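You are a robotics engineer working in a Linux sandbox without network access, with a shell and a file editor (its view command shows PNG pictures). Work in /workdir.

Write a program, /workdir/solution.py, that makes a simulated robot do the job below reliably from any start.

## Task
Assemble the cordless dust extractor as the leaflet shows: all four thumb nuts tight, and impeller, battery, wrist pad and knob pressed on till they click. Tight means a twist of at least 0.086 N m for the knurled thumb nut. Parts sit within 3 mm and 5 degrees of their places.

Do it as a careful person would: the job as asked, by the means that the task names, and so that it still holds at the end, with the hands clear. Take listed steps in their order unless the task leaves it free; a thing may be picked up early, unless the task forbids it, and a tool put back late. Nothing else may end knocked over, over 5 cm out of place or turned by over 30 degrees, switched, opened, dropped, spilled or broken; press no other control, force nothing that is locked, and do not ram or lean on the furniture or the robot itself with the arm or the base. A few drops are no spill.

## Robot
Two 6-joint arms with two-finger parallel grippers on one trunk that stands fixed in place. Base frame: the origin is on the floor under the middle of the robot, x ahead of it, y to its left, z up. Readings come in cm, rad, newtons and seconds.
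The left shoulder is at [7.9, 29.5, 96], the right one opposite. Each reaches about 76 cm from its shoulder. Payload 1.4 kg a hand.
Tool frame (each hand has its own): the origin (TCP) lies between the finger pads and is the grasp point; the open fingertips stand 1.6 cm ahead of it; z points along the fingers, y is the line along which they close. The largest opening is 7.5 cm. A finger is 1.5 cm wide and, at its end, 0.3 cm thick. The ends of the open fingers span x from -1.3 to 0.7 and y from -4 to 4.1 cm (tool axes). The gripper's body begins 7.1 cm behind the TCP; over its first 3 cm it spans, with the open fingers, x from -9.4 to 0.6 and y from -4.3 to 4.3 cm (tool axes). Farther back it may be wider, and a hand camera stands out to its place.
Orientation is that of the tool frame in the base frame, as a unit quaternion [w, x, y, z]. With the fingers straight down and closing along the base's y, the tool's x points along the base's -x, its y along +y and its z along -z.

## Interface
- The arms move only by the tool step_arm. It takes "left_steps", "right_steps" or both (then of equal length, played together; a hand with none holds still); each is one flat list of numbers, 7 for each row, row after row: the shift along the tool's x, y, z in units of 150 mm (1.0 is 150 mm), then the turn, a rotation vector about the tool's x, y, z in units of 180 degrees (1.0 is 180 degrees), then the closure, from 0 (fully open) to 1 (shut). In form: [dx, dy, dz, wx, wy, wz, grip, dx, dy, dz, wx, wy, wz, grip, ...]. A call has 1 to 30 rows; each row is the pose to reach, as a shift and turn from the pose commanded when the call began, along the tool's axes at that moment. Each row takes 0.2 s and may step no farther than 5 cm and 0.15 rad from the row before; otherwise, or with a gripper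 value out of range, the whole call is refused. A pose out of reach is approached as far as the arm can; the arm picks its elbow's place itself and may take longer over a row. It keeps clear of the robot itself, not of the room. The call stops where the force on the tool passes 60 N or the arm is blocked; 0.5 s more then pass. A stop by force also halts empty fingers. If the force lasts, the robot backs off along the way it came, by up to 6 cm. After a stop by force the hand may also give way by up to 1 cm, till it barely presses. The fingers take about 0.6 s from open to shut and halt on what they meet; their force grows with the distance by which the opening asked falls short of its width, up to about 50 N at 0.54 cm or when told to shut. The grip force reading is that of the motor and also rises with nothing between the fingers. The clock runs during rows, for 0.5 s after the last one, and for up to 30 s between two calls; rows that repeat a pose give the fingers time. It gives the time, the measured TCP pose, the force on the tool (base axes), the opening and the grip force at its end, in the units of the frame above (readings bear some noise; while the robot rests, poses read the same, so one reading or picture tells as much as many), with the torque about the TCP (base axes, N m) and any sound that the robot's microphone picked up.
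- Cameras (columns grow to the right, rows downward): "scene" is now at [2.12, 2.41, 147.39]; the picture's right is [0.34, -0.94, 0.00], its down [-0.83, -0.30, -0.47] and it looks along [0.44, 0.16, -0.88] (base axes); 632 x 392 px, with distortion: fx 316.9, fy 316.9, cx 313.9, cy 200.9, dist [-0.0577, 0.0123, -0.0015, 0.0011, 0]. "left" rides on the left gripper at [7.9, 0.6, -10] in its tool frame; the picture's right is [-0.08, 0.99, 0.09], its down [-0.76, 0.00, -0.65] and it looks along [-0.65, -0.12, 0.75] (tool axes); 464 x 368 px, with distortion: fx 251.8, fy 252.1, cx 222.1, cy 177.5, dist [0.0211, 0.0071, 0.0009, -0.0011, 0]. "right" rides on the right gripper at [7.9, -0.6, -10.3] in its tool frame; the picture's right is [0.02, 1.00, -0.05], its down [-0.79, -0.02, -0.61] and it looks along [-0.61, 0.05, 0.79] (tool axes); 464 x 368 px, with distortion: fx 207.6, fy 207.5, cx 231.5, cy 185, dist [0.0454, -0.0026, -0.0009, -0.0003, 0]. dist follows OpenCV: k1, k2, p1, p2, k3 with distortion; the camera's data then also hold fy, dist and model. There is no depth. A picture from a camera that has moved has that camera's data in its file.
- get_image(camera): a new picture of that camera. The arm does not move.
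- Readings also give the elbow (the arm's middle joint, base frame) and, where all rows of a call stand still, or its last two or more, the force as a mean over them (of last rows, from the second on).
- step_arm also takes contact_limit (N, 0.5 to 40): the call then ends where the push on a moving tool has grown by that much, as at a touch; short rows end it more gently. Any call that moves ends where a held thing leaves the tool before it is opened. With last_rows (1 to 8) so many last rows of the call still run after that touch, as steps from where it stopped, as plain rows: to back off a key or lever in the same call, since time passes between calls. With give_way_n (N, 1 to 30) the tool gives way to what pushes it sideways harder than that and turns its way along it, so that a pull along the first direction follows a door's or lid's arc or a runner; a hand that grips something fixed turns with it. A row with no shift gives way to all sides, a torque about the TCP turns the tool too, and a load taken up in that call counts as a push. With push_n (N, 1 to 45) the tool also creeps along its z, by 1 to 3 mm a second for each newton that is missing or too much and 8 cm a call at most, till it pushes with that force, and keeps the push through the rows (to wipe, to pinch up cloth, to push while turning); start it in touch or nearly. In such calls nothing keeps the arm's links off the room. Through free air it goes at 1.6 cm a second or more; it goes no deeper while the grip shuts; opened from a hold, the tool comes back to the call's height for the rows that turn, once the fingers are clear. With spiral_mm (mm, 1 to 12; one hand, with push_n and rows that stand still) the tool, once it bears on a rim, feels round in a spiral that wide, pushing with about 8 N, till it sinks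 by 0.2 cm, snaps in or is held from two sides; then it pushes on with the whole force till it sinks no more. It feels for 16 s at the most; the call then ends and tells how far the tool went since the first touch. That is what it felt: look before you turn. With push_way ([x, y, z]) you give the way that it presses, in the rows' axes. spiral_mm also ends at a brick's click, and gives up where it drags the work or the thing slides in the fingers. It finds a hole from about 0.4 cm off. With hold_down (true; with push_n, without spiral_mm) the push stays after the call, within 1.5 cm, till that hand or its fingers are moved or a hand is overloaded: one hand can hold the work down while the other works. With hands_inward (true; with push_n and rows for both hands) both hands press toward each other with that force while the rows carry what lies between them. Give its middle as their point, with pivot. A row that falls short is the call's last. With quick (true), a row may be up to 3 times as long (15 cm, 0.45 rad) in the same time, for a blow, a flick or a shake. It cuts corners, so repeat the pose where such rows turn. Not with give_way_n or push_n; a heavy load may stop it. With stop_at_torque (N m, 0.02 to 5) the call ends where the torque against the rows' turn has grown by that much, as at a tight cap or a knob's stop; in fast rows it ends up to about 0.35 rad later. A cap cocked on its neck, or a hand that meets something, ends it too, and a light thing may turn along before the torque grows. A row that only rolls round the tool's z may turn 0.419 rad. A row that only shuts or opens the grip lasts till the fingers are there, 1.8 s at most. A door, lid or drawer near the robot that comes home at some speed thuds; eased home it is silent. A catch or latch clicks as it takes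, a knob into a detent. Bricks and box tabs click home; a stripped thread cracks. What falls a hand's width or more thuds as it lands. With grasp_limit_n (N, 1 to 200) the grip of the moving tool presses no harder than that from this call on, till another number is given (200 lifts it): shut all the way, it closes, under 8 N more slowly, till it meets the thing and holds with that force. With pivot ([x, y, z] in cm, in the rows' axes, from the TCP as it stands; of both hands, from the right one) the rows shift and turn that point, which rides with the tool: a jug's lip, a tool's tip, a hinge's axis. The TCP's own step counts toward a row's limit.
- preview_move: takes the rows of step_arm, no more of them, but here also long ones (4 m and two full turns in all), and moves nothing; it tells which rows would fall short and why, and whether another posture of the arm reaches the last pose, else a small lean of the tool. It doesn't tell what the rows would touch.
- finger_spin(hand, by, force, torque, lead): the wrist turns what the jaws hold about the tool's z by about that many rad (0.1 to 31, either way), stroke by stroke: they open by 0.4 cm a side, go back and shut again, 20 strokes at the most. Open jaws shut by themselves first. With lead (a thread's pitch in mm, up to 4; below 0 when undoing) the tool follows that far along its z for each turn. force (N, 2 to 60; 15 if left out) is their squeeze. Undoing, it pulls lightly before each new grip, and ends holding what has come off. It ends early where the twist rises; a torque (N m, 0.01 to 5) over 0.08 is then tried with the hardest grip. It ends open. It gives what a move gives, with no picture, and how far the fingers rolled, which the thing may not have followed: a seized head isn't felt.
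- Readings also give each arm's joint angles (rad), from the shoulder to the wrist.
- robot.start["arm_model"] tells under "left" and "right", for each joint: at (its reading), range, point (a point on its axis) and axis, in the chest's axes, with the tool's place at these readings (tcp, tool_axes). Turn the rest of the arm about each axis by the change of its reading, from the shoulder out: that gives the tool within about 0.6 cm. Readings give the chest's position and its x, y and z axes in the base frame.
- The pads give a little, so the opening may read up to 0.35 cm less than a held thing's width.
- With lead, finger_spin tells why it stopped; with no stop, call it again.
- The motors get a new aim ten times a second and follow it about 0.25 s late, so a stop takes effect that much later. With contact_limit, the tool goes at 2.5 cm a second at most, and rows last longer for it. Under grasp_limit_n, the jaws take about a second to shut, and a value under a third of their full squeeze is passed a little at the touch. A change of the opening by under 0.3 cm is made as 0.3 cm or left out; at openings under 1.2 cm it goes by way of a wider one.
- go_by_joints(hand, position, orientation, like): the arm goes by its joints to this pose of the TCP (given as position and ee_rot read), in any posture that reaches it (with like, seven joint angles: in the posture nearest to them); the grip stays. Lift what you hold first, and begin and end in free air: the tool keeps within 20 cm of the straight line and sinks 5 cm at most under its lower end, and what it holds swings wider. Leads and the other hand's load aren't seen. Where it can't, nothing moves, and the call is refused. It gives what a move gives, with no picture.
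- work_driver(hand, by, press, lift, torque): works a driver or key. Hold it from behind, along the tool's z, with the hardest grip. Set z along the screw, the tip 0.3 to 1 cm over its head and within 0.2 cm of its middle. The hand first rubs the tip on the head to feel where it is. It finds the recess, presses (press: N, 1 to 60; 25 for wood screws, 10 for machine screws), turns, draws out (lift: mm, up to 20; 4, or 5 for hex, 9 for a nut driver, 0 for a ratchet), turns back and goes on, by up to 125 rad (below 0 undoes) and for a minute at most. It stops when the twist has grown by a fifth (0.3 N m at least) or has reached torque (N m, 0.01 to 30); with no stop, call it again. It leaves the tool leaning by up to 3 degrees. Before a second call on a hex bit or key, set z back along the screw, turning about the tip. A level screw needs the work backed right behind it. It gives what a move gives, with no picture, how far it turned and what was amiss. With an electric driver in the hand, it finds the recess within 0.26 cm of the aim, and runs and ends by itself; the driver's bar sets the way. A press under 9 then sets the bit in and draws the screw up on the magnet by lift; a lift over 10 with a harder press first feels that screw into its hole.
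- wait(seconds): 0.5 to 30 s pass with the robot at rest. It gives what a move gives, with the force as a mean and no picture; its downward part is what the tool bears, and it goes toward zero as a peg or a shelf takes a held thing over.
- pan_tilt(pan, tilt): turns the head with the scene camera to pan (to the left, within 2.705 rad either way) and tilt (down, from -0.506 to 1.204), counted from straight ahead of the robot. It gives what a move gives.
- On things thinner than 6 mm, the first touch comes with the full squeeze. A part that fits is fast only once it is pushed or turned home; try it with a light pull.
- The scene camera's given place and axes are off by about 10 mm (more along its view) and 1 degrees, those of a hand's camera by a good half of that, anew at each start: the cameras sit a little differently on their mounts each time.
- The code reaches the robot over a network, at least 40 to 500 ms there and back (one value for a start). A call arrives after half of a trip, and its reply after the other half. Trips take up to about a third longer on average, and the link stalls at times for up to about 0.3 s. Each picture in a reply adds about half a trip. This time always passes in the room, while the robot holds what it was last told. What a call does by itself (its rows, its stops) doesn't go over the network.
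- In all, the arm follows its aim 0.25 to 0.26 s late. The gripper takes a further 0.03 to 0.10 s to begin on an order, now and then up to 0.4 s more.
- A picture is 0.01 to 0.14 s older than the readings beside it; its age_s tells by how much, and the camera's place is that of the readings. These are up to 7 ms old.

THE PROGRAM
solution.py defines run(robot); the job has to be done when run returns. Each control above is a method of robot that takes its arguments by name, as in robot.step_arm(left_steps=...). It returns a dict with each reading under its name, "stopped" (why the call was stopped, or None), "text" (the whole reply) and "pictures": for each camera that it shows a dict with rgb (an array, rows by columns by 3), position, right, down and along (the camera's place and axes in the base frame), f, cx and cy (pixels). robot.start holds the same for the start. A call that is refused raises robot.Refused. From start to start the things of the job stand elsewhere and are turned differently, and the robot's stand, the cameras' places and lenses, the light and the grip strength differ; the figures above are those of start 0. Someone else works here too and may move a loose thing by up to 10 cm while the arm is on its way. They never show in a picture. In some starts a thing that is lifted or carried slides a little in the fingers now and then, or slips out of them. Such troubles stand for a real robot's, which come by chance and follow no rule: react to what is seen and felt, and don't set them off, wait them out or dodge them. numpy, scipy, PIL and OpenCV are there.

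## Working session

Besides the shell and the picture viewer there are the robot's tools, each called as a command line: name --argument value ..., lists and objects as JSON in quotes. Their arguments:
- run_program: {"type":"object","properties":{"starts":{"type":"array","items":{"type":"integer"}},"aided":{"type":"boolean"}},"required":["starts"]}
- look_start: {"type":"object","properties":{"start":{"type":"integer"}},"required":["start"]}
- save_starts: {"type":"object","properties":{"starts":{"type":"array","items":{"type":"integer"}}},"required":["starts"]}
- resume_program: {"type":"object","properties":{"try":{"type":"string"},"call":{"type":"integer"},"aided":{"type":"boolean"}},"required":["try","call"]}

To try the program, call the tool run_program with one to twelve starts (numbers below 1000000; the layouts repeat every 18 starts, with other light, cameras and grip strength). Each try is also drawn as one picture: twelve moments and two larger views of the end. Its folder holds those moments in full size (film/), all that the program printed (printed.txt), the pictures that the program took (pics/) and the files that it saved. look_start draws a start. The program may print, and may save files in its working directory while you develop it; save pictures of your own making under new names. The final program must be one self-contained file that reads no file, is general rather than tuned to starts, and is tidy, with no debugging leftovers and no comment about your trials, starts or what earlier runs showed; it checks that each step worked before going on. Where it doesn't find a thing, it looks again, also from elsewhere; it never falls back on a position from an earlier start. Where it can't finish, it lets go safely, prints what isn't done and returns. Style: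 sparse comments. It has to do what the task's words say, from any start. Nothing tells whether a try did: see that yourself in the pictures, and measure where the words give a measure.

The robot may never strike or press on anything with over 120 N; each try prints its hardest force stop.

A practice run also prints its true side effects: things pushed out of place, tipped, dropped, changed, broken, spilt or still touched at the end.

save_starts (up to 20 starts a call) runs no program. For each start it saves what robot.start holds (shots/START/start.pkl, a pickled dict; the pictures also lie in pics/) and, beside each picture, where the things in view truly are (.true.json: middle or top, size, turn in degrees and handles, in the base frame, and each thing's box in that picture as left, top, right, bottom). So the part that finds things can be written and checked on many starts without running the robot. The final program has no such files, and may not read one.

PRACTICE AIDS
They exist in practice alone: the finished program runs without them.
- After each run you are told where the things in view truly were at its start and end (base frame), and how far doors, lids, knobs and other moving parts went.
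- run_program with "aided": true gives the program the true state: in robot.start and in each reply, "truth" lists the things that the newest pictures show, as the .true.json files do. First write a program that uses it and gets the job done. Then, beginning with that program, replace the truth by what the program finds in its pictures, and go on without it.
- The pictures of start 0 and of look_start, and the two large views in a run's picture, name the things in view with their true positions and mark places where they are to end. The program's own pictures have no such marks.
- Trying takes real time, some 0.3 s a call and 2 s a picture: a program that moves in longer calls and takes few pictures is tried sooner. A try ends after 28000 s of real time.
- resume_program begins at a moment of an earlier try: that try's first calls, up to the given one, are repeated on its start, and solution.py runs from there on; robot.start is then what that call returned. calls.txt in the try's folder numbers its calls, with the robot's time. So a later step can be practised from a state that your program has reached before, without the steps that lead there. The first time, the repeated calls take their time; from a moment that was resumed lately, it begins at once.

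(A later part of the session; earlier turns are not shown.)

```bash
cd /workdir; cat src/e_arm.py src/f_room.py
```

```text
# ---------------------------------------------------------------- one arm

class Trouble(Exception):
    """A step did not go as planned."""


class Arm:
    """Drives an arm by its joints, allowing for their friction and play. q is where the links stand."""

    PLAY = np.array([2.6, 1.0, 0.3, 0.8, 1.8, 2.0]) * 1e-3
    DRAG = np.array([8, 30, 15, 17, 18, 20]) * 1e-3
    STIFFNESS = np.array([80, 80, 80, 10, 10, 10.0])

    def __init__(self, robot, hand, sounds):
        self.robot, self.hand, self.side = robot, hand, 1 if hand == "left" else -1
        self.motor = read_joints(hand, self.side, robot.start)
        self.q, self.aim = self.motor.copy(), self.motor.copy()
        self.trail = np.outer([0, 1, -1], self.DRAG)
        self.stick = self.trail.copy()
        self.width = self.opening = robot.start[hand + "_grip_width"]
        self.first_view = View(robot.start["pictures"].get(hand) or robot.get_image(camera=hand)["pictures"][hand])
        self.cal = Calibration(self.side, inv(forward(self.side, self.q)) @ self.first_view.given)
        self.held, self.sounds, self.twist, self.bound_for = None, sounds, 0.0, self.tool
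        self.adrift = self.hemmed_in = False

    @property
    def tool(self):
        return self.cal.tool(self.q)

    def read(self, reply, aims=()):
        self.reply = reply  #dev
        self.motor = read_joints(self.hand, self.side, reply)
        self.q = np.clip(self.q, self.motor - self.PLAY, self.motor + self.PLAY)
        self.width = reply[self.hand + "_grip_width"]
        self.twist = reply[self.hand + "_wrist_torque"][2]
        self.sounds.append(str(reply.get("heard", "")))
        why = reply["stopped"] or next((f"{key}: {reply[key]}" for key in reply if "out of reach" in key), None)
        self.hemmed_in = "robot's body" in reply["text"]
        dev_reply(self, reply)  #dev
        if why:
            self.aim, self.adrift = self.motor.copy(), True
            short = aims and not reply["stopped"] and re.search(r"row (\d+):.*?short by ([\d.]+) cm", why)
            if short:  # unlike a stop, this leaves the motors pressing
                before, row = aims[int(short[1]) - 1:][:2]
                length = norm(gap(forward(self.side, row), forward(self.side, before))[:3])
                self.aim = row + (before - row) * float(short[2]) / max(length, float(short[2]), 0.01)
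            raise Trouble(why)

    def resync(self):
        """After a stop, gives the robot an outright pose again for later rows to count from."""
        T = forward(self.side, self.motor)
        with contextlib.suppress(self.robot.Refused):
            reply = self.robot.go_by_joints(hand=self.hand, position=T[:3, 3].tolist(), orientation=to_quaternion(T[:3, :3]),
                                            like=np.insert(self.motor, 2, 0).tolist())
            self.aim, self.adrift = self.motor.copy(), False
            self.read(reply)

    def play(self, aims, opening=None, **options):
        """Sends the motors through these aims; the fingers move toward the end."""
        rows, last = [], self.aim
        for aim in aims:
            step = gap(forward(self.side, aim), forward(self.side, last))
            parts = int(max(norm(step[:3]) / 4.5, norm(step[3:]) / 0.14)) + 1
            rows += [last + (aim - last) * (k + 1) / parts for k in range(parts)]
            last = aim
        for first in range(0, len(rows), 30):
            origin, aims, steps = inv(forward(self.side, self.aim)), [self.aim, *rows[first:first + 30]], []
            for row, self.aim in enumerate(aims[1:], first):
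                self.opening = self.opening if opening is None or row < len(rows) - 7 else opening
                T = origin @ forward(self.side, self.aim)
                steps += [*T[:3, 3] / 15, *rotvec(T[:3, :3]) / np.pi, np.clip(1 - self.opening / 7.5, 0, 1)]
            self.read(self.robot.step_arm(**{self.hand + "_steps": [float(x) for x in steps]}, **options), aims)

    def ease(self, aim):
        """Nears an aim ever more slowly, so that the motors do not overshoot it."""
        self.play([aim + (self.aim - aim) * left for left in (0.5, 0.25, 0.11, 0.04, 0)])

    def relax(self):
        """Lets a push die away."""
        self.play(np.linspace(self.aim, self.motor, 3 + int(abs(self.aim - self.motor).max() / 0.015))[1:])

    def back_off(self):
        """Draws away from the robot's own body."""
        self.play([self.aim + np.linalg.lstsq(self.jacobian(TIPS), [2, 0, 1, 0, 0, 0], rcond=None)[0]])

    def follow(self, path, opening=None, extra=0.0):
        """Leads the links along a path of joint angles, each motor aiming ahead by its friction."""
        aims, way, turn, last = [], np.zeros(6, int), self.q.copy(), self.q.copy()
        for q in path:
            now = np.where(abs(q - last) > 0.0006, np.sign(q - last), way).astype(int)
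            turn = np.where(now != way, last, turn)
            way, last = now, np.where((q - last) * now > 0, q, last)
            aims.append(q + way * self.PLAY + self.trail[way, range(6)])
        before = self.motor
        self.play(np.array(aims) + extra, opening)
        ran = (abs(last - turn) > 0.02) & (abs(self.motor - before) > 0.008)
        if not np.any(extra):
            self.q = np.where(ran, self.motor - way * self.PLAY, self.q)
            lag = way * np.clip(way * (self.aim - self.motor), 0.4 * self.DRAG, 1.8 * self.DRAG)
            self.trail[way, range(6)] += 0.5 * ran * (lag - self.trail[way, range(6)])

    def sweep(self, q0, q1, pace=4.0):
        """Rows of an even joint move in steps of up to pace cm, easing off at the end."""
        poses = [forward(self.side, q0 + (q1 - q0) * k / 6) for k in range(7)]
        steps = np.array([gap(a, b) for a, b in zip(poses[1:], poses)])
        n = int(6 * max(norm(steps[:, :3], axis=1).max(), norm(steps[:, 3:], axis=1).max() * 31) / pace) + 1
        return [q0 + (q1 - q0) * k / n for k in (*range(1, n), n - 0.4, n - 0.1, n)]

    def line(self, T, pace=2.0):
        """Rows of a straight move of the tool, as far as it can go."""
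        start, path = self.tool, []
        step = gap(T, start)
        n = int(max(norm(step[:3]), 31 * norm(step[3:])) / pace) + 1
        for k in (*range(1, n), n - 0.4, n - 0.1, n):
            q = self.cal.joints(nudge(start, step * k / n), 0.02)
            if q is None:
                break
            path.append(q)
        return path or [self.q]

    def glide(self, T, pace):
        self.follow(self.line(T, pace))

    def rise(self, height, pace=2.0):
        """Goes straight up; where the arm is too short for that, the shoulder does the rest."""
        goal = above(self.tool, height)
        path = self.line(goal, pace)
        lacking = goal[2, 3] - self.cal.tool(path[-1])[2, 3]
        if lacking > 0.3:
            path += self.sweep(path[-1], self.raised(path[-1], lacking), pace)
        self.follow(path)

    def grip(self, opening, squeeze=200):
        self.play([self.motor] * (3 if opening else 7), opening, grasp_limit_n=float(squeeze))

    def jacobian(self, point):
        return jacobian(self.side, self.q, apply(forward(self.side, self.q), point))

    def landing(self, goal, point):
        """For a tool point that is to land as at goal by a dip of the shoulder alone:
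        the miss as things stand, and the joint steps that mend it."""
        tool = self.tool
        here = apply(tool, point)
        error = np.r_[apply(goal, point) - here, gap(goal, tool)[3:]]
        J = self.jacobian(point)
        weight = np.array([100, 100, 100, 50, 50, 150])
        steps = np.linalg.lstsq(np.vstack([J * weight[:, None], np.diag([100, 0, 1e5, 20, 20, 20])]),
                                np.r_[error * weight, np.zeros(6)], rcond=None)[0]
        return error - J[:, 1] * error[2] / J[2, 1], steps

    def height(self, goal, point):
        return (apply(self.tool, point) - apply(goal, point))[2]

    def raised(self, q, height):
        """Joint angles q with the shoulder alone lifting the tool by height."""
        return q + np.eye(6)[1] * height / jacobian(self.side, q)[2, 1]

    def undip(self, height):
        self.follow(self.sweep(self.q, self.raised(self.q, height), 1.0))

    def hover(self, goal, point, spare):
        """Comes straight down to where a short dip leads to goal."""
        q = self.cal.joints(goal)
        if q is None:
            raise Trouble("the place is out of reach")
        arc = jacobian(self.side, q)[:3, 1]
        height = np.clip(0.45 * abs(arc[2]) / norm(arc[:2]), 0.45, 0.85) + spare
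        start = self.cal.tool(self.raised(q, height))
        if self.height(goal, point) < 1.5:
            self.rise(2 - self.height(goal, point), pace=1.0)
        if norm(gap(start, self.tool)[:2]) > 0.4 or self.height(goal, point) > 3.5:
            self.glide(shift(z=min(self.height(goal, point), 2.8) - height) @ start, pace=1.0)
        self.glide(start, pace=0.7)
        if self.height(goal, point) > height + 0.45:
            self.dip(shift(z=height) @ goal, point)

    def trim(self, goal, point, tolerance):
        """Mends the landing with the joints that move in fine steps."""
        start = self.q
        for attempt in range(6):
            miss, steps = self.landing(goal, point)
            say("   trim", showgap(miss), steps * 1e3)  #dev
            way = (np.sign(steps) * (abs(steps) > [0.0012, 9, 9, tolerance / 30, tolerance / 25, 0.007])).astype(int)
            near = norm(miss[:2]) < tolerance * (1 + 0.15 * attempt) and abs(miss[5]) < 0.009
            if near or not way.any() or self.height(goal, point) < 0.2:
                return
            wanted = np.where(way, self.q + steps + way * self.PLAY, self.motor)
            self.ease(wanted + self.stick[way, range(6)])
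            lead = way * (self.stick[way, range(6)] + 0.6 * (wanted - self.motor))
            self.stick[way, range(6)] = way * np.clip(lead, 0.4 * self.DRAG, 1.8 * self.DRAG)
        if norm(miss[:2]) > 0.2 and abs(self.q - start).max() < 0.001:
            self.stick = np.outer([0, 1, -1], self.DRAG)
            raise Trouble("something holds the hand up")

    def bearing(self, force, point):
        """How far ahead the motors must aim for a tool point to bear with this force."""
        return self.jacobian(point)[:3].T @ force / 100 / self.STIFFNESS

    def dip(self, goal, point, force=0.0):
        """Lowers the shoulder alone till the tool point is at its goal, and bears on it."""
        step = self.bearing(-force * UP, point)[1] - self.height(goal, point) / self.jacobian(point)[2, 1]
        aims = np.tile(self.motor, (5, 1))
        aims[:, 1] = self.q[1] + self.PLAY[1] + self.trail[1, 1] + step * np.array([0.25, 0.5, 0.75, 1, 1])
        self.play(aims)

    def lower(self, T, point):
        self.follow(self.line(T, 0.4), extra=self.bearing(-2 * UP, point))

    def look(self):
        reply = self.robot.get_image(camera=self.hand)
        self.sounds.append(str(reply.get("heard", "")))
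        if "heard" in reply: say("  !! look", reply["heard"])  #dev
        view = View(reply["pictures"][self.hand])
        view.q, view.width = self.q.copy(), self.width
        self.place(view)  #dev
        dev_view(self, view, reply)  #dev
        return self.place(view)

    def foresee(self, q):
        """A stand-in for the view from joint angles q, good for telling what it would show."""
        view = copy.copy(self.first_view)
        view.q, view.width = q, self.width
        return self.place(view)

    def place(self, view):
        view.tool = self.cal.tool(view.q)
        view.T = view.tool @ self.cal.mount
        view.fingers = (finger_shape(round(view.width, 2)), view.tool)
        return view

    def learn_fingers(self, view):
        """Notes where the camera sees its own fingers."""
        camera, view.T = view.T, self.cal.mount
        shape, prior = view.fingers[0], spread(0.8, 0.8, 1, 1)
        if self.cal.finger_fits:
            fit = Fit(view, shape, np.eye(4), prior)
        else:
            fit = search(view, shape, [shift(z=z) for z in (-0.7, 0, 0.7)], prior, radius=30, reaches=(10, 7, 4, 3, 2))
        if fit and fit.share > 0.5:
            cov = np.linalg.inv(fit.info / 10 + prior) + np.linalg.inv(spread(0.03, 0.03, 0.3, 0.3))
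            self.cal.finger_fits.append((inv(view.T) @ fit.T, np.linalg.inv(cov)))
        view.T = camera
        return fit


# ---------------------------------------------------------------- the room: what is where, and ways through it

TIPS = np.array([0, 0, 1.4])
SHELF_HEIGHT = 79
PITCHES = np.arange(-35, 41, 5) * DEG


def grip_pose(point, yaw, pitch):
    """The tool pose with the fingertips down at point, the fingers pointing outward by pitch."""
    depth = max(0.6 * np.sin(pitch), -0.4 * np.sin(pitch)) + 0.45 * np.cos(pitch)
    return pose(rot_z(yaw) @ rot([0, -pitch, 0]) @ FINGERS_DOWN, point + depth * UP) @ shift(z=-1.15)


def above(T, rise):
    """A tool pose higher by rise, and a little farther out where it is close to the robot."""
    return shift(x=np.clip(19 - T[0, 3], 0, 1.5), z=rise) @ T


def lattice(*ranges):
    return np.array(list(itertools.product(*(np.linspace(*r) for r in ranges))))


@functools.lru_cache(64)
def finger_points(opening):
    heights, points = (-7.1, -5.5, -1.3, 1.6), []
    for z in (1.6, 1.3, 1, 0.6, *np.linspace(0, -7.1, 9)):
        back, thickness = np.interp(z, heights, (-9.2, -9.2, -3.2, -0.3)), np.interp(z, heights, (2.8, 2.45, 0.76, 0.3))
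        points += [(x, s * (opening / 2 + y), z) for x in np.linspace(0.64, back, round(4.2 - 0.7 * z))
                   for s in (1, -1) for y in (0, thickness)]
    return np.array(points)


# Balls (x, y, z, radius) that fill the gripper's body and its camera.
HAND = np.vstack([lattice((-8.4, -0.2, 5), (-3.2, 3.2, 4), (-7.5, -9.5, 2), (1.5, 1.5, 1)),
                  [(8, 0, -11.6, 2.7), (4, 0, -12.5, 2.5), (-4.4, 0, -13, 4), (-4.4, 0, -17, 4.5)]])
SIGHT = np.linspace((7.9, 0, -10, 0.3), (2.4, 0, -2.2, 0.5), 8)


def packed(boxes):
    """Boxes, given as pairs of a pose and a size as in Kind, made ready for box_distances."""
    return np.array([inv(T) for T, _ in boxes]), np.array([size for _, size in boxes], float)


def box_distances(boxes, points):
    frames, sizes = boxes
    x, y, z = (frames[:, :3, :3] @ points.T + frames[:, :3, 3:]).transpose(1, 0, 2)
    hx, hy, height, corner = sizes.T[..., None]
    x, y, up = abs(x) - (hx - corner), abs(y) - (hy - corner), abs(z - height / 2) - height / 2
    return outside(outside(x, y) - corner, up)


def outside(a, b):
    """The distance from a square corner, given those from its two sides."""
    return np.where((a > 0) & (b > 0), np.sqrt(a * a + b * b), np.maximum(a, b))


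# The robot's own shelf and the feet of its arms, with the berth that it gives them.
OWN_BODY = packed([(shift(z=78.9), (16.4, 45, 6.8, 0)), *((shift(6, y, 84), (5.9, 5.9, 14, 5)) for y in (30, -30))])


class Room:
    def __init__(self, robot):
        self.robot, self.sounds = robot, []
        self.arms = [Arm(robot, hand, self.sounds) for hand in ("left", "right")]
        self.board = self.chassis = self.head = self.active = None
        self.shelf = Thing(SHELF, shift(z=SHELF_HEIGHT))
        self.things, self.last_seen, self.spoiled, self.daring = [], {}, [], 0.0

    @property
    def level(self):
        return self.board.T[2, 3] + BOARD.size[2]

    @property
    def clicked(self):
        heard = "".join(self.sounds)
        return max(heard.rfind("snap"), heard.rfind("click")) > heard.rfind("pop")

    def boxes(self, *skip):
        """The table, the board and what lies on them."""
        boxes = [(shift(z=self.board.T[2, 3] - 20), (200, 200, 20, 0))]
        for thing in (self.board, *self.things):
            if thing not in skip and thing.grip is None:
                boxes += [(thing.T @ shift(*at), size) for at, size in thing.kind.boxes or [((0, 0), thing.kind.size)]]
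        return boxes

    def obstacles(self, arm, *skip):
        leaflet = self.board.T @ shift(x=17.5) @ pose(rot([0, 33 * DEG, 0])) @ shift(x=10), (10, 24, 32, 0)
        other_hand = self.rest(-arm.side) @ shift(z=-30), (11, 7, 32, 0)
        return packed([*self.boxes(*skip), leaflet, (self.shelf.T, SHELF.size), other_hand])

    def clearance(self, arm, q, opening, boxes, landing=False):
        """Room left round the arm and its load. When landing, what lies lower than the fingertips is no matter to them."""
        T, (told, joints, _) = arm.cal.tool(q), chain(arm.side, q)
        balls, fingers = np.vstack([HAND, SIGHT]) if landing else HAND, finger_points(round(opening, 1))
        centres = np.vstack([apply(T, balls[:, :3]), np.linspace(joints[2], joints[3], 6)])
        room = (box_distances(boxes, centres) - np.r_[balls[:, 3], [5] * 6]).min()
        if told[0, 3] < 38:
            room = min(room, (box_distances(OWN_BODY, apply(told, HAND[:, :3])) - HAND[:, 3]).min(),
                       box_distances(OWN_BODY, apply(told, fingers)).min())
        points = apply(T, fingers)
        near = box_distances(boxes, T[None, :3, 3])[:, 0] < 20
        if landing:
            near &= boxes[0][:, 2] @ np.r_[points[points[:, 2].argmin()], 1] + 0.25 < boxes[1][:, 2]
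        elif arm.held:
            hx, hy, height, _ = arm.held.kind.size
            n = int(hx) + 2
            points = np.vstack([points, apply(T @ arm.held.grip, lattice((-hx, hx, n), (-hy, hy, n), (0, height, 2)))])
        return box_distances((boxes[0][near], boxes[1][near]), points).min(initial=room) + landing * self.daring

    def strain(self, arm, T, opening, boxes, rise, care=1.0, limit=np.inf):
        """How awkward it is to land the tool at T from rise above it; inf where it cannot be done or passes limit."""
        q = arm.cal.joints(T, 0.08 * care)
        if q is None:
            return np.inf
        strain = 0.1 / min(0.4, *(q - JOINT_LOW), *(JOINT_HIGH - q)) + 0.15 / (q[2] - 0.3) ** 2 + 0.15 * q[5] ** 2
        strain += (20 / norm((T[:3, 3] - shoulder(arm.side))[:2])) ** 2
        strain += 5 * sum(norm(gap(T, was)[:2]) < 2.5 and norm(gap(T, was)[3:]) < 0.4 for was in self.spoiled)
        high = arm.cal.joints(above(T, rise), 0.055 * care) if strain + 1 / 1.2 < limit else None
        if high is None:
            return np.inf
        room = self.clearance(arm, q, opening, boxes, True)
        if room > 0:
            room = min(room, self.clearance(arm, high, opening, boxes, True))
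        return strain + 0.2 / (high[2] - 0.3) ** 2 + 1 / min(room, 1.2) if room > 0.12 * care ** 2 else np.inf

    def lifted(self, arm, q, height):
        """Joint angles near q with the tool at least this high over the board."""
        T = arm.cal.tool(q)
        out = unit((T[:3, 3] - shoulder(arm.side)) * [1, 1, 0])
        for away, pitch in ((0, 0), (0, 0.15), (-3, 0.1), (3, 0.3), (0, 0.45), (6, 0.6), (9, 0.8)):
            step = np.r_[away * out + max(0, self.level + height - T[2, 3]) * UP, pitch * np.cross(out, UP)]
            raised = arm.cal.joints(nudge(T, step), 0.05)
            if raised is not None:
                return raised
        return q

    def travel(self, arm, T, opening=None):
        """Moves the tool to T through free air."""
        if arm is not self.active:
            self.park()
            self.active, arm.adrift = arm, True
        if arm.adrift:
            arm.resync()
        arm.bound_for, goal, boxes = T, arm.cal.joints(T, 0.02), self.obstacles(arm)
        if goal is None:
            raise Trouble("the place is out of reach")
        wide = arm.width if opening is None else max(arm.width, opening)
        ends = [(arm.cal.tool(q), self.clearance(arm, q, wide, boxes)) for q in (arm.q, goal)]

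        def shortage(corners):
            worst = 0.0
            for q in (q for a, b in zip(corners, corners[1:]) for q in arm.sweep(a, b, 2.0)[:-2]):
                at = arm.cal.tool(q)[:3, 3]
                wanted = min(3, *(room - 0.3 + 0.2 * norm(at - end[:3, 3]) for end, room in ends))
                worst = max(worst, wanted - self.clearance(arm, q, wide, boxes))
            return worst

        hub = arm.cal.joints(grip_pose(np.array([33, 18 * arm.side, self.level + 19]), -0.4 * arm.side, 0.3))
        routes = [[self.lifted(arm, arm.q, h), *via, self.lifted(arm, goal, h)]
                  for h, via in ((0, ()), (6, ()), (9, ()), (11, ()), (14, ()), (17, ()), (22, ()), (15, [hub]), (22, [hub]))]
        best = np.inf, None
        for route in routes:
            corners = [arm.q, *route, goal]
            best = min(best, (shortage(corners), corners), key=lambda option: option[0])
            if best[0] == 0:
                break
        short, corners = best
        say("travel", arm.hand, show(T), "short", short, "ends", ends[0][1], ends[1][1])  #dev
        if short > 2:
            raise Trouble("there is no free way")
        legs = [arm.sweep(a, b) for a, b in zip(corners, corners[1:]) if abs(a - b).max() > 0.002]
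        arm.follow([q for leg in legs for q in leg] or [goal], opening)

    @staticmethod
    def rest(side):
        return grip_pose(np.array([26, 48 * side, 96]), 0.6 * side, 0.1)

    def park(self):
        if self.active:
            self.travel(self.active, self.rest(self.active.side))
            self.active = None
```

```bash
cd /workdir; cat src/g_eyes.py
```

```text
# ---------------------------------------------------------------- finding things

TABLE_HEIGHT = 74.5
SHARP_RANGE = 36
TIPPED = lattice((43 * DEG, 90 * DEG, 2), (0, 345 * DEG, 24))
WARM = 1, 0, -1
SPECKS = ((WARM, (DAMPER, NUT)), ((0.25, 0.25, 0), (NUT,)), ((-0.17, -0.17, -0.17), (KNOB,)))


def flat(T):
    return pose(rot_z(yaw_of(T)), T[:3, 3])


def slide_to(T, z, eye):
    """T moved along the line of sight to the height z."""
    ray = T[:3, 3] - eye
    return shift(*ray * (z - T[2, 3]) / ray[2]) @ T


def find_board(view):
    """The best fit of the board to the bluish patches of a picture."""
    grid = lattice((5, 105, 201), (-75, 75, 301), (TABLE_HEIGHT, TABLE_HEIGHT, 1)).reshape(201, 301, 3)
    colour = cv2.blur(view.sample(view.project(grid)), (3, 3))
    blue = (colour[..., 2] - colour[..., 0]) / (colour.sum(2) + 60)
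    guesses = []
    for share in (88, 90, 92):
        mask = cv2.morphologyEx(np.uint8(blue > np.percentile(blue, share)), cv2.MORPH_OPEN, np.ones((3, 3)))
        _, labels, stats, _ = cv2.connectedComponentsWithStats(mask)
        middle, (a, b), angle = cv2.minAreaRect(np.float32(grid[labels == 1 + stats[1:, 4].argmax()][:, :2]))
        yaw = wrap((angle + 90 * (a > b)) * DEG, np.pi)
        guesses += [pose(rot_z(yaw + k * 1.5 * DEG), (*middle, TABLE_HEIGHT + z)) for k in range(-2, 3) for z in (-2, 0, 2)]
    return search(view, BOARD.shape, guesses, spread(2, 1, 0.5, 3), radius=40, tries=5)


def tipped(kind, tilt, yaw):
    """The pose of a small part that rests at the origin with its top tipped toward yaw."""
    radius, half = kind.size[0], kind.size[2] / 2
    height = max(half * abs(np.cos(tilt)) + 0.55 * radius * np.sin(tilt), radius * np.sin(tilt))
    return shift(z=height) @ spin(yaw) @ pose(rot([0, tilt, 0])) @ shift(z=-half)


def foot_of(kind, T):
    """The point on the ground under a small part."""
    middle = [0, 0, kind.size[2] / 2]
    return apply(T, middle) - apply(tipped(kind, tilt_of(T), 0), middle)


def resting(kind, T, eye, board, margin):
    """The poses in which a large part seen at T can rest: on the board, on the table, or across the board's edge."""
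    table, step, poses = board[2, 3], BOARD.size[2], []
    for z in (step, 0, step / 2):
        here = slide_to(flat(T), table + z, eye)
        local = apply(inv(board), here[:3, 3])[:2]
        beyond = abs(local) - BOARD.size[:2]
        side = beyond.argmax()
        out, beyond = board[:3, side] * np.sign(local[side]), beyond[side]
        half = abs(out @ here[:3, :2]) @ np.subtract(kind.size[:2], kind.size[3]) + kind.size[3]
        if z == step and beyond < margin or z == 0 and beyond > half - margin:
            poses.append(here)
        elif z == step / 2 and -margin < beyond < half + margin:
            tilt = step / (beyond + half)
            poses.append(nudge(slide_to(here, table + half * tilt, eye), np.r_[0, 0, 0, tilt * np.cross(UP, out)]))
    return poses


def perches(point, eye, boxes, margin):
    """Where the line of sight through a point meets the top of a box with room for a small part, the likeliest first."""
    frames, sizes = boxes
    broad = np.flatnonzero(sizes[:, :2].min(1) > 1.5)
    up, ray = frames[broad, 2], point - eye
    points = eye + np.outer((sizes[broad, 2] - up[:, :3] @ eye - up[:, 3]) / (up[:, :3] @ ray), ray)
    doubt = np.maximum(box_distances(boxes, points)[broad].diagonal(), 0.5 - box_distances(boxes, points + 0.6 * UP).min(0))
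    return sorted(points[doubt < doubt.min() + margin], key=lambda p: -p[2]) if doubt.min() < 0.29 else []


def perched(kind, T, eye, boxes, margin):
    """The poses in which a small part seen at T can rest."""
    foot = foot_of(kind, T)
    return [shift(*point - foot) @ T for point in perches(foot, eye, boxes, margin)]


def specks(view, board, mix):
    """Points where something of a small part's size stands out in a mix of R, G and B."""
    grid = apply(board, lattice((-25, 17, 169), (-55, 55, 441), (1.2, 1.2, 1))).reshape(169, 441, 3)
    pixels = view.project(grid)
    level = cv2.GaussianBlur(np.log(np.maximum(view.sample(pixels), 0) + 15) @ np.float32(mix), (0, 0), 0.8)
    for operation, size in ((cv2.MORPH_CLOSE, 7 if sum(mix) < 0 else 5), (cv2.MORPH_TOPHAT, 15), (cv2.MORPH_OPEN, 5 if sum(mix) else 3)):
        level = cv2.morphologyEx(level, operation, cv2.getStructuringElement(cv2.MORPH_ELLIPSE, (size, size)))
    level = cv2.GaussianBlur(level, (0, 0), 1.5)
    peaks = (level == cv2.dilate(level, np.ones((7, 7)))) & (level > 0.15) & view.inside(pixels, 10)
    return list(zip(level[peaks], grid[peaks]))


class Eyes(Room):
    def in_the_way(self, view, near, *skip):
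        return [view.fingers, self.shelf.body] + [t.body for t in self.things if t not in skip and norm(t.T[:3, 3] - near) < 20]

    def loose(self, kind):
        return [thing for thing in self.things if thing.kind is kind and thing.seat is None]

    def missing(self, kind):
        return sum(thing.kind is kind for thing in self.things) < kind.count

    def vacant(self, point, anywhere=False):
        """Whether a part that is not yet known could lie at this point; with anywhere, also on top of a large one."""
        x, y, _ = apply(inv(self.board.T), point)
        taken = [(pose(rot_z(yaw_of(t.T)), t.middle - 15 * UP), (*t.kind.size[:2], 30, t.kind.size[3]))
                 for t in self.things if t.kind.small or not anywhere]
        return -24 < x < 16.5 and abs(y) < 55 and not (taken and box_distances(packed(taken), point[None]).min() < 0.5)

    def find_large(self, view, kind, places):
        """The best fit of a large part within some 7 cm of any of the places, or None."""
        period = 2 * np.pi / (7 if kind is IMPELLER else kind.fold)
        eye, found, fits, tried = view.T[:3, 3], [], [], []
        for place, yaw in itertools.product(places, np.linspace(0, period, round(period / 0.2), endpoint=False)):
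            if view.inside(view.project(place), -30):
                scale = view.focal[0] / norm(place - eye)
                found += match(view, kind.shape, pose(rot_z(yaw), place), [view.fingers], 7.5 * scale, 1.2 if scale < 6 else 2, 2)
        for _, T in sorted(found, key=lambda m: -m[0]):
            at = slide_to(T, self.level, eye)[:3, 3]
            if len(tried) < 10 and sum(norm(at - p) < 3 for p in tried) < 3 and self.vacant(at) and view.inside(view.project(at)):
                tried.append(at)
                fits += [Fit(view, kind.shape, rest, spread(1, 0.1, 0.5, 6), self.in_the_way(view, at), (5, 3, 2, 2))
                         for rest in resting(kind, T, eye, self.board.T, 0.8)]
        fit = max(fits, key=merit, default=None)
        say("  large", view.n, kind.name, fit and (round(fit.share, 2), int(fit.count), show(fit.T))); dev_fit(view, kind, fit)  #dev
        return fit if fit and fit.share > 0.6 and fit.count > 30 else None

    def shows(self, view, point):
        eye = view.T[:3, 3]
        reach = first_hit(eye, unit(point + ring(0.6, 0, n=4) - eye), self.in_the_way(view, point))[0]
        return view.inside(view.project(point), 12) and reach.min() > norm(point - eye) - 1.5

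    def leads(self, view, kinds, anywhere=False):
        """Points of a view that may be unknown small parts, the plainest first, each with the kinds it may be."""
        boxes = packed(self.boxes())
        found = [(strength, point, [kind for kind in kinds if kind in suits])
                 for mix, suits in SPECKS if set(kinds) & set(suits) for strength, point in specks(view, self.board.T, mix)]
        for _, point, may_be in sorted(found, key=lambda lead: -lead[0]):
            for foot in perches(point - 0.6 * UP, view.T[:3, 3] - 0.6 * UP, boxes, 0.1)[:1] or [point - 0.6 * UP]:
                if self.vacant(foot, anywhere) and self.shows(view, foot + 0.6 * UP):
                    yield foot + 0.6 * UP, may_be

    @staticmethod
    def vote(kind, point, views, attitude, boxes):
        """How well a small part in an attitude (tilt, yaw) explains the views near a point: score, outline share, thing."""
        T, scores, fits = shift(*point - 0.6 * UP) @ tipped(kind, *attitude), [], []
        for view in views:
            radius = 1.2 * view.focal[0] / ((point - view.T[:3, 3]) @ view.T[:3, 2])
            for score, at in match(view, kind.shape, T, [view.fingers], radius, 1.0, 1):
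                for rest in perched(kind, at, view.T[:3, 3], boxes, 0.1)[:1]:
                    scores.append(score)
                    fits.append(Fit(view, kind.shape, rest, spread(1, 0.03, 0.3, 3), [view.fingers], (2, 2)))
        if 2 * len(fits) < max(len(views), 1):
            return 0, 0, None
        share, best = np.mean([fit.share for fit in fits]), max(fits, key=merit)
        T = min(perched(kind, best.T, best.eye, boxes, 0.2), default=best.T,
                key=lambda at: sum(off_line(at[:3, 3], fit.eye, fit.T[:3, 3]) for fit in fits if fit is not best))
        return np.mean(scores) * share ** 2 * (0.87 if attitude[0] else 1), share, Thing(kind, T, best.eye)

    def identify(self, kinds, point, views):
        """The best vote for a small part at a point, by the nearest views."""
        boxes = packed(self.boxes())
        near = sorted((v for v in views if self.shows(v, point) and norm(point - v.T[:3, 3]) < SHARP_RANGE),
                      key=lambda v: norm(point - v.T[:3, 3]))[:3]
        votes = [self.vote(kind, point, near, (tilt, 0), boxes) for kind in kinds for tilt in (0, np.pi)[:1 + (kind is not DAMPER)]]
        if 0.3 < max(vote[1] for vote in votes) < 0.88:
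            votes += [self.vote(kind, point, near, at, boxes) for kind in kinds for at in TIPPED[24 * (kind is not NUT):]]
        score, share, thing = max(votes, key=lambda vote: vote[0])
        if share > 0.6 and thing.kind is NUT and thing.lying:  # on wood it has a faint outline, but a warmer colour
            warmth = [max((strength for strength, at in specks(view, self.board.T, WARM)
                           if off_line(at, view.T[:3, 3], thing.middle) < 0.9), default=0) for view in near]
            score += 0.3 * min(np.mean(warmth), 0.5) - 0.04
        return score, share, thing

    def find_small(self, views, kinds, anywhere=False):
        """Adds the small parts of these kinds that the views show and that are not yet known."""
        votes, tried = [], []
        for view in views[::-1]:
            for point, may_be in self.leads(view, kinds, anywhere):
                may_be = [kind for kind in may_be if not any(kind is was and norm(point - at) < 1.2 for at, was in tried)]
                if may_be and norm(point - view.T[:3, 3]) < SHARP_RANGE:
                    tried += [(point, kind) for kind in may_be]
                    votes.append(self.identify(may_be, point, views))
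        for score, share, thing in sorted((vote for vote in votes if vote[1] > 0.65), key=lambda vote: -vote[0]):
            say("  small", thing.kind.name, score, share, show(thing.T), self.vacant(thing.middle, anywhere)); DEV.setdefault("cand", []).append((score, share, thing.T, thing.kind, self.vacant(thing.middle, anywhere)))  #dev
            likely = self.vacant(thing.middle) and tilt_of(thing.T) < 0.3
            if score > (0.4 if not self.missing(thing.kind) else 0.17 if likely else 0.23) and self.vacant(thing.middle, anywhere):
                self.things.append(thing)

    def find(self, views, kind, anywhere=False):
        if kind.small:
            self.find_small(views, [kind], anywhere)
            return
        places = apply(self.board.T, lattice((-15, 11, 3), (-40, 40, 7), (BOARD.size[2], BOARD.size[2], 1)))
        fit = max(filter(None, (self.find_large(view, kind, places) for view in views)), key=merit, default=None)
        if fit:
            self.things.append(Thing(kind, fit.T, fit.eye))

    def seek(self, kind, last_seen=None):
        """Looks about for a missing part: where it was last seen, from the head, and all over the table."""
        def pictures():
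            if last_seen is not None and kind.small:
                yield self.glance(last_seen)
            view = self.overview()
            yield [view]
            points = [point for point, _ in itertools.islice(self.leads(view, [kind]), 5)]
            yield from map(self.glance, points if kind.small or last_seen is None else [last_seen])
            if not self.loose(kind):
                points = apply(self.board.T, lattice((-16, 10, 3), (-40, 40, 5), (1.5, 1.5, 1)))
                yield from map(self.glance, sorted(points, key=lambda p: -p[1] if last_seen is None else norm(p - last_seen)))

        say("SEEK", kind.name, last_seen); DEV["tag"] = "seek " + kind.name  #dev
        for views in pictures():
            self.find(views, kind, last_seen is not None)
            if not self.missing(kind):
                return

    def take_bearings(self, pan):
        """Turns the head to the table, and sets its camera upright by the board."""
        self.robot.pan_tilt(pan=pan, tilt=1.1)
        reply = self.robot.get_image(camera="scene")
        view = View(reply["pictures"]["scene"])
        fit = find_board(view)
        if not fit or fit.share < 0.45:
            raise Trouble("the board is not in sight")
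        upright = nudge(view.T, np.r_[0, 0, 0, np.cross(fit.T[:3, 2], UP)]) @ inv(view.T)
        self.board = Thing(BOARD, flat(upright @ fit.T))
        self.head = view.T = self.board.T @ inv(fit.T) @ view.T
        dev_view(None, view, reply)  #dev
        return view

    def sight_shelf(self, view):
        """Places the robot's own shelf by where its arms stand, and by its edge where that shows against the table."""
        self.shelf.T = shift(*np.mean([arm.cal.x[:3] for arm in self.arms], 0) + SHELF_HEIGHT * UP)
        edge = patch(*SHELF.size[:3], "dark", keep=lambda x, y, z: (x > 0) & (abs(y) < 22), step=0.5)
        fit = Fit(view, [edge], self.shelf.T, spread(1, 0.001, 0.001, 1), (), (6, 4, 2))
        say("  shelf", fit.share, showgap(gap(fit.T, self.shelf.T)))  #dev
        if fit.share > 0.8 and abs(yaw_of(fit.T)) < 2.5 * DEG and abs(gap(fit.T, self.shelf.T)[0]) < 1.6:
            self.shelf.T = fit.T

    def overview(self):
        """A picture from the head; notes it if the board has slid."""
        self.park()
        reply = self.robot.get_image(camera="scene")
        view = View(reply["pictures"]["scene"])
        view.T = self.head
        guesses = [self.board.T @ spin(turn * DEG) for turn in (0, -2, 2, -4, 4)]
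        fit = search(view, BOARD.shape, guesses, spread(1, 0.001, 0.001, 2), [self.shelf.body], 25)
        say("  board", fit.share, showgap(gap(fit.T, self.board.T)))  #dev
        if fit and fit.share > 0.45 and norm(gap(fit.T, self.board.T) * [1, 1, 0, 0, 0, 30]) > 0.3:
            self.board.T = slide_to(flat(fit.T), self.board.T[2, 3], fit.eye)
        dev_view(None, view, reply)  #dev
        return view

    def look(self, arm):
        view = arm.look()
        if arm.held:
            arm.held.T = view.tool @ arm.held.grip
        return view

    def peer(self, arm, point, distance, slants, opening=None):
        """A picture of a point from the first slant (yaw, pitch, lean in degrees) that can be had, or None."""
        boxes = self.obstacles(arm)
        for yaw, pitch, lean in np.array(slants) * DEG:
            T = pose(rot_z(heading(arm.side, point) + yaw) @ rot([0, -pitch, 0]) @ rot([lean, 0, 0]) @ FINGERS_DOWN)
            T = shift(*point - apply(T @ arm.cal.mount, [0, -0.15 * distance, distance])) @ T
            T = shift(z=max(0, self.level + 12 - T[2, 3])) @ T
            q, sight = arm.cal.joints(T, 0.06), np.linspace(point, (T @ arm.cal.mount)[:3, 3], 10)[3:]
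            if q is not None and self.clearance(arm, q, 7.5, boxes) > 2 and box_distances(boxes, sight).min() > 0.5:
                with contextlib.suppress(Trouble):
                    self.travel(arm, T, opening)
                    return self.look(arm)
        return None

    def glance(self, point):
        """Pictures of a point from two sides, by the handier arm."""
        tilts = sorted(itertools.product((10, -10, 30, -30, 50, 70), (0, 20, -20, 40, -40)), key=norm)
        for arm in sorted(self.arms, key=lambda arm: norm(point - shoulder(arm.side)) - 15 * (arm is self.active)):
            looks = (self.peer(arm, point, 22, [(yaw, *tilt) for tilt in tilts], 1.6) for yaw in (-45, 45, 0))
            views = list(itertools.islice(filter(None, looks), 2))
            if views:
                return views
        return []

    def learn_chassis(self, arm, view):
        known, rough = self.chassis.T, len(arm.cal.sightings) < 3
        guesses = [known @ shift(z=z) @ spin(a * DEG) for z, a in lattice((-3, 3, 5), (-5, 5, 3))] if rough else [known]
        arm.place(view)
        fit = search(view, CHASSIS.shape, guesses, spread(2, 2, 4, 5), [view.fingers], 65 if rough else 25, 5, (9, 6, 4, 3, 2))
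        say("cal", view.n, fit and (round(float(fit.share), 2), int(fit.count), showgap(gap(fit.T, known)))); dev_fit(view, CHASSIS, fit)  #dev
        if not fit or fit.share < 0.7:
            return False
        arm.cal.add(view.q, view, fit, known)
        arm.cal.solve()
        return True

    def calibrate(self, arm):
        """Looks at the chassis from several sides to learn how the arm and its camera truly stand."""
        views, missed = [], []
        DEV["tag"] = "cal"  #dev
        for yaw, pitch, lean, opening in ((0, 0, 0, 7.5), (-35, 10, 0, 3), (-80, 15, 20, 2), (0, 25, 0, 1.6),
                                          (80, 15, -20, 2.5), (35, 10, 0, 3.5), (0, -15, 0, 5)):
            slants = [(yaw, pitch, lean), (yaw * 0.8, pitch + 10, lean * 1.3), (yaw * 0.7, pitch + 20, lean * 1.3), (yaw, pitch - 15, 0)]
            view = self.peer(arm, apply(self.chassis.T, [0, 0, DECK]), 25, slants, opening)
            if view:
                views.append(view)
                arm.learn_fingers(view)
                arm.cal.solve()
                if not self.learn_chassis(arm, view):
                    missed.append(view)
        for view in missed:
            self.learn_chassis(arm, view)
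        say(arm.cal.x[:3], arm.cal.x[3:18] * 1e3, arm.cal.x[18:21], arm.cal.x[21:] * 1e3)  #dev
        if len(arm.cal.sightings) < 3:
            raise Trouble(f"the {arm.hand} hand cannot see the chassis")
        return [arm.place(view) for view in views]
```

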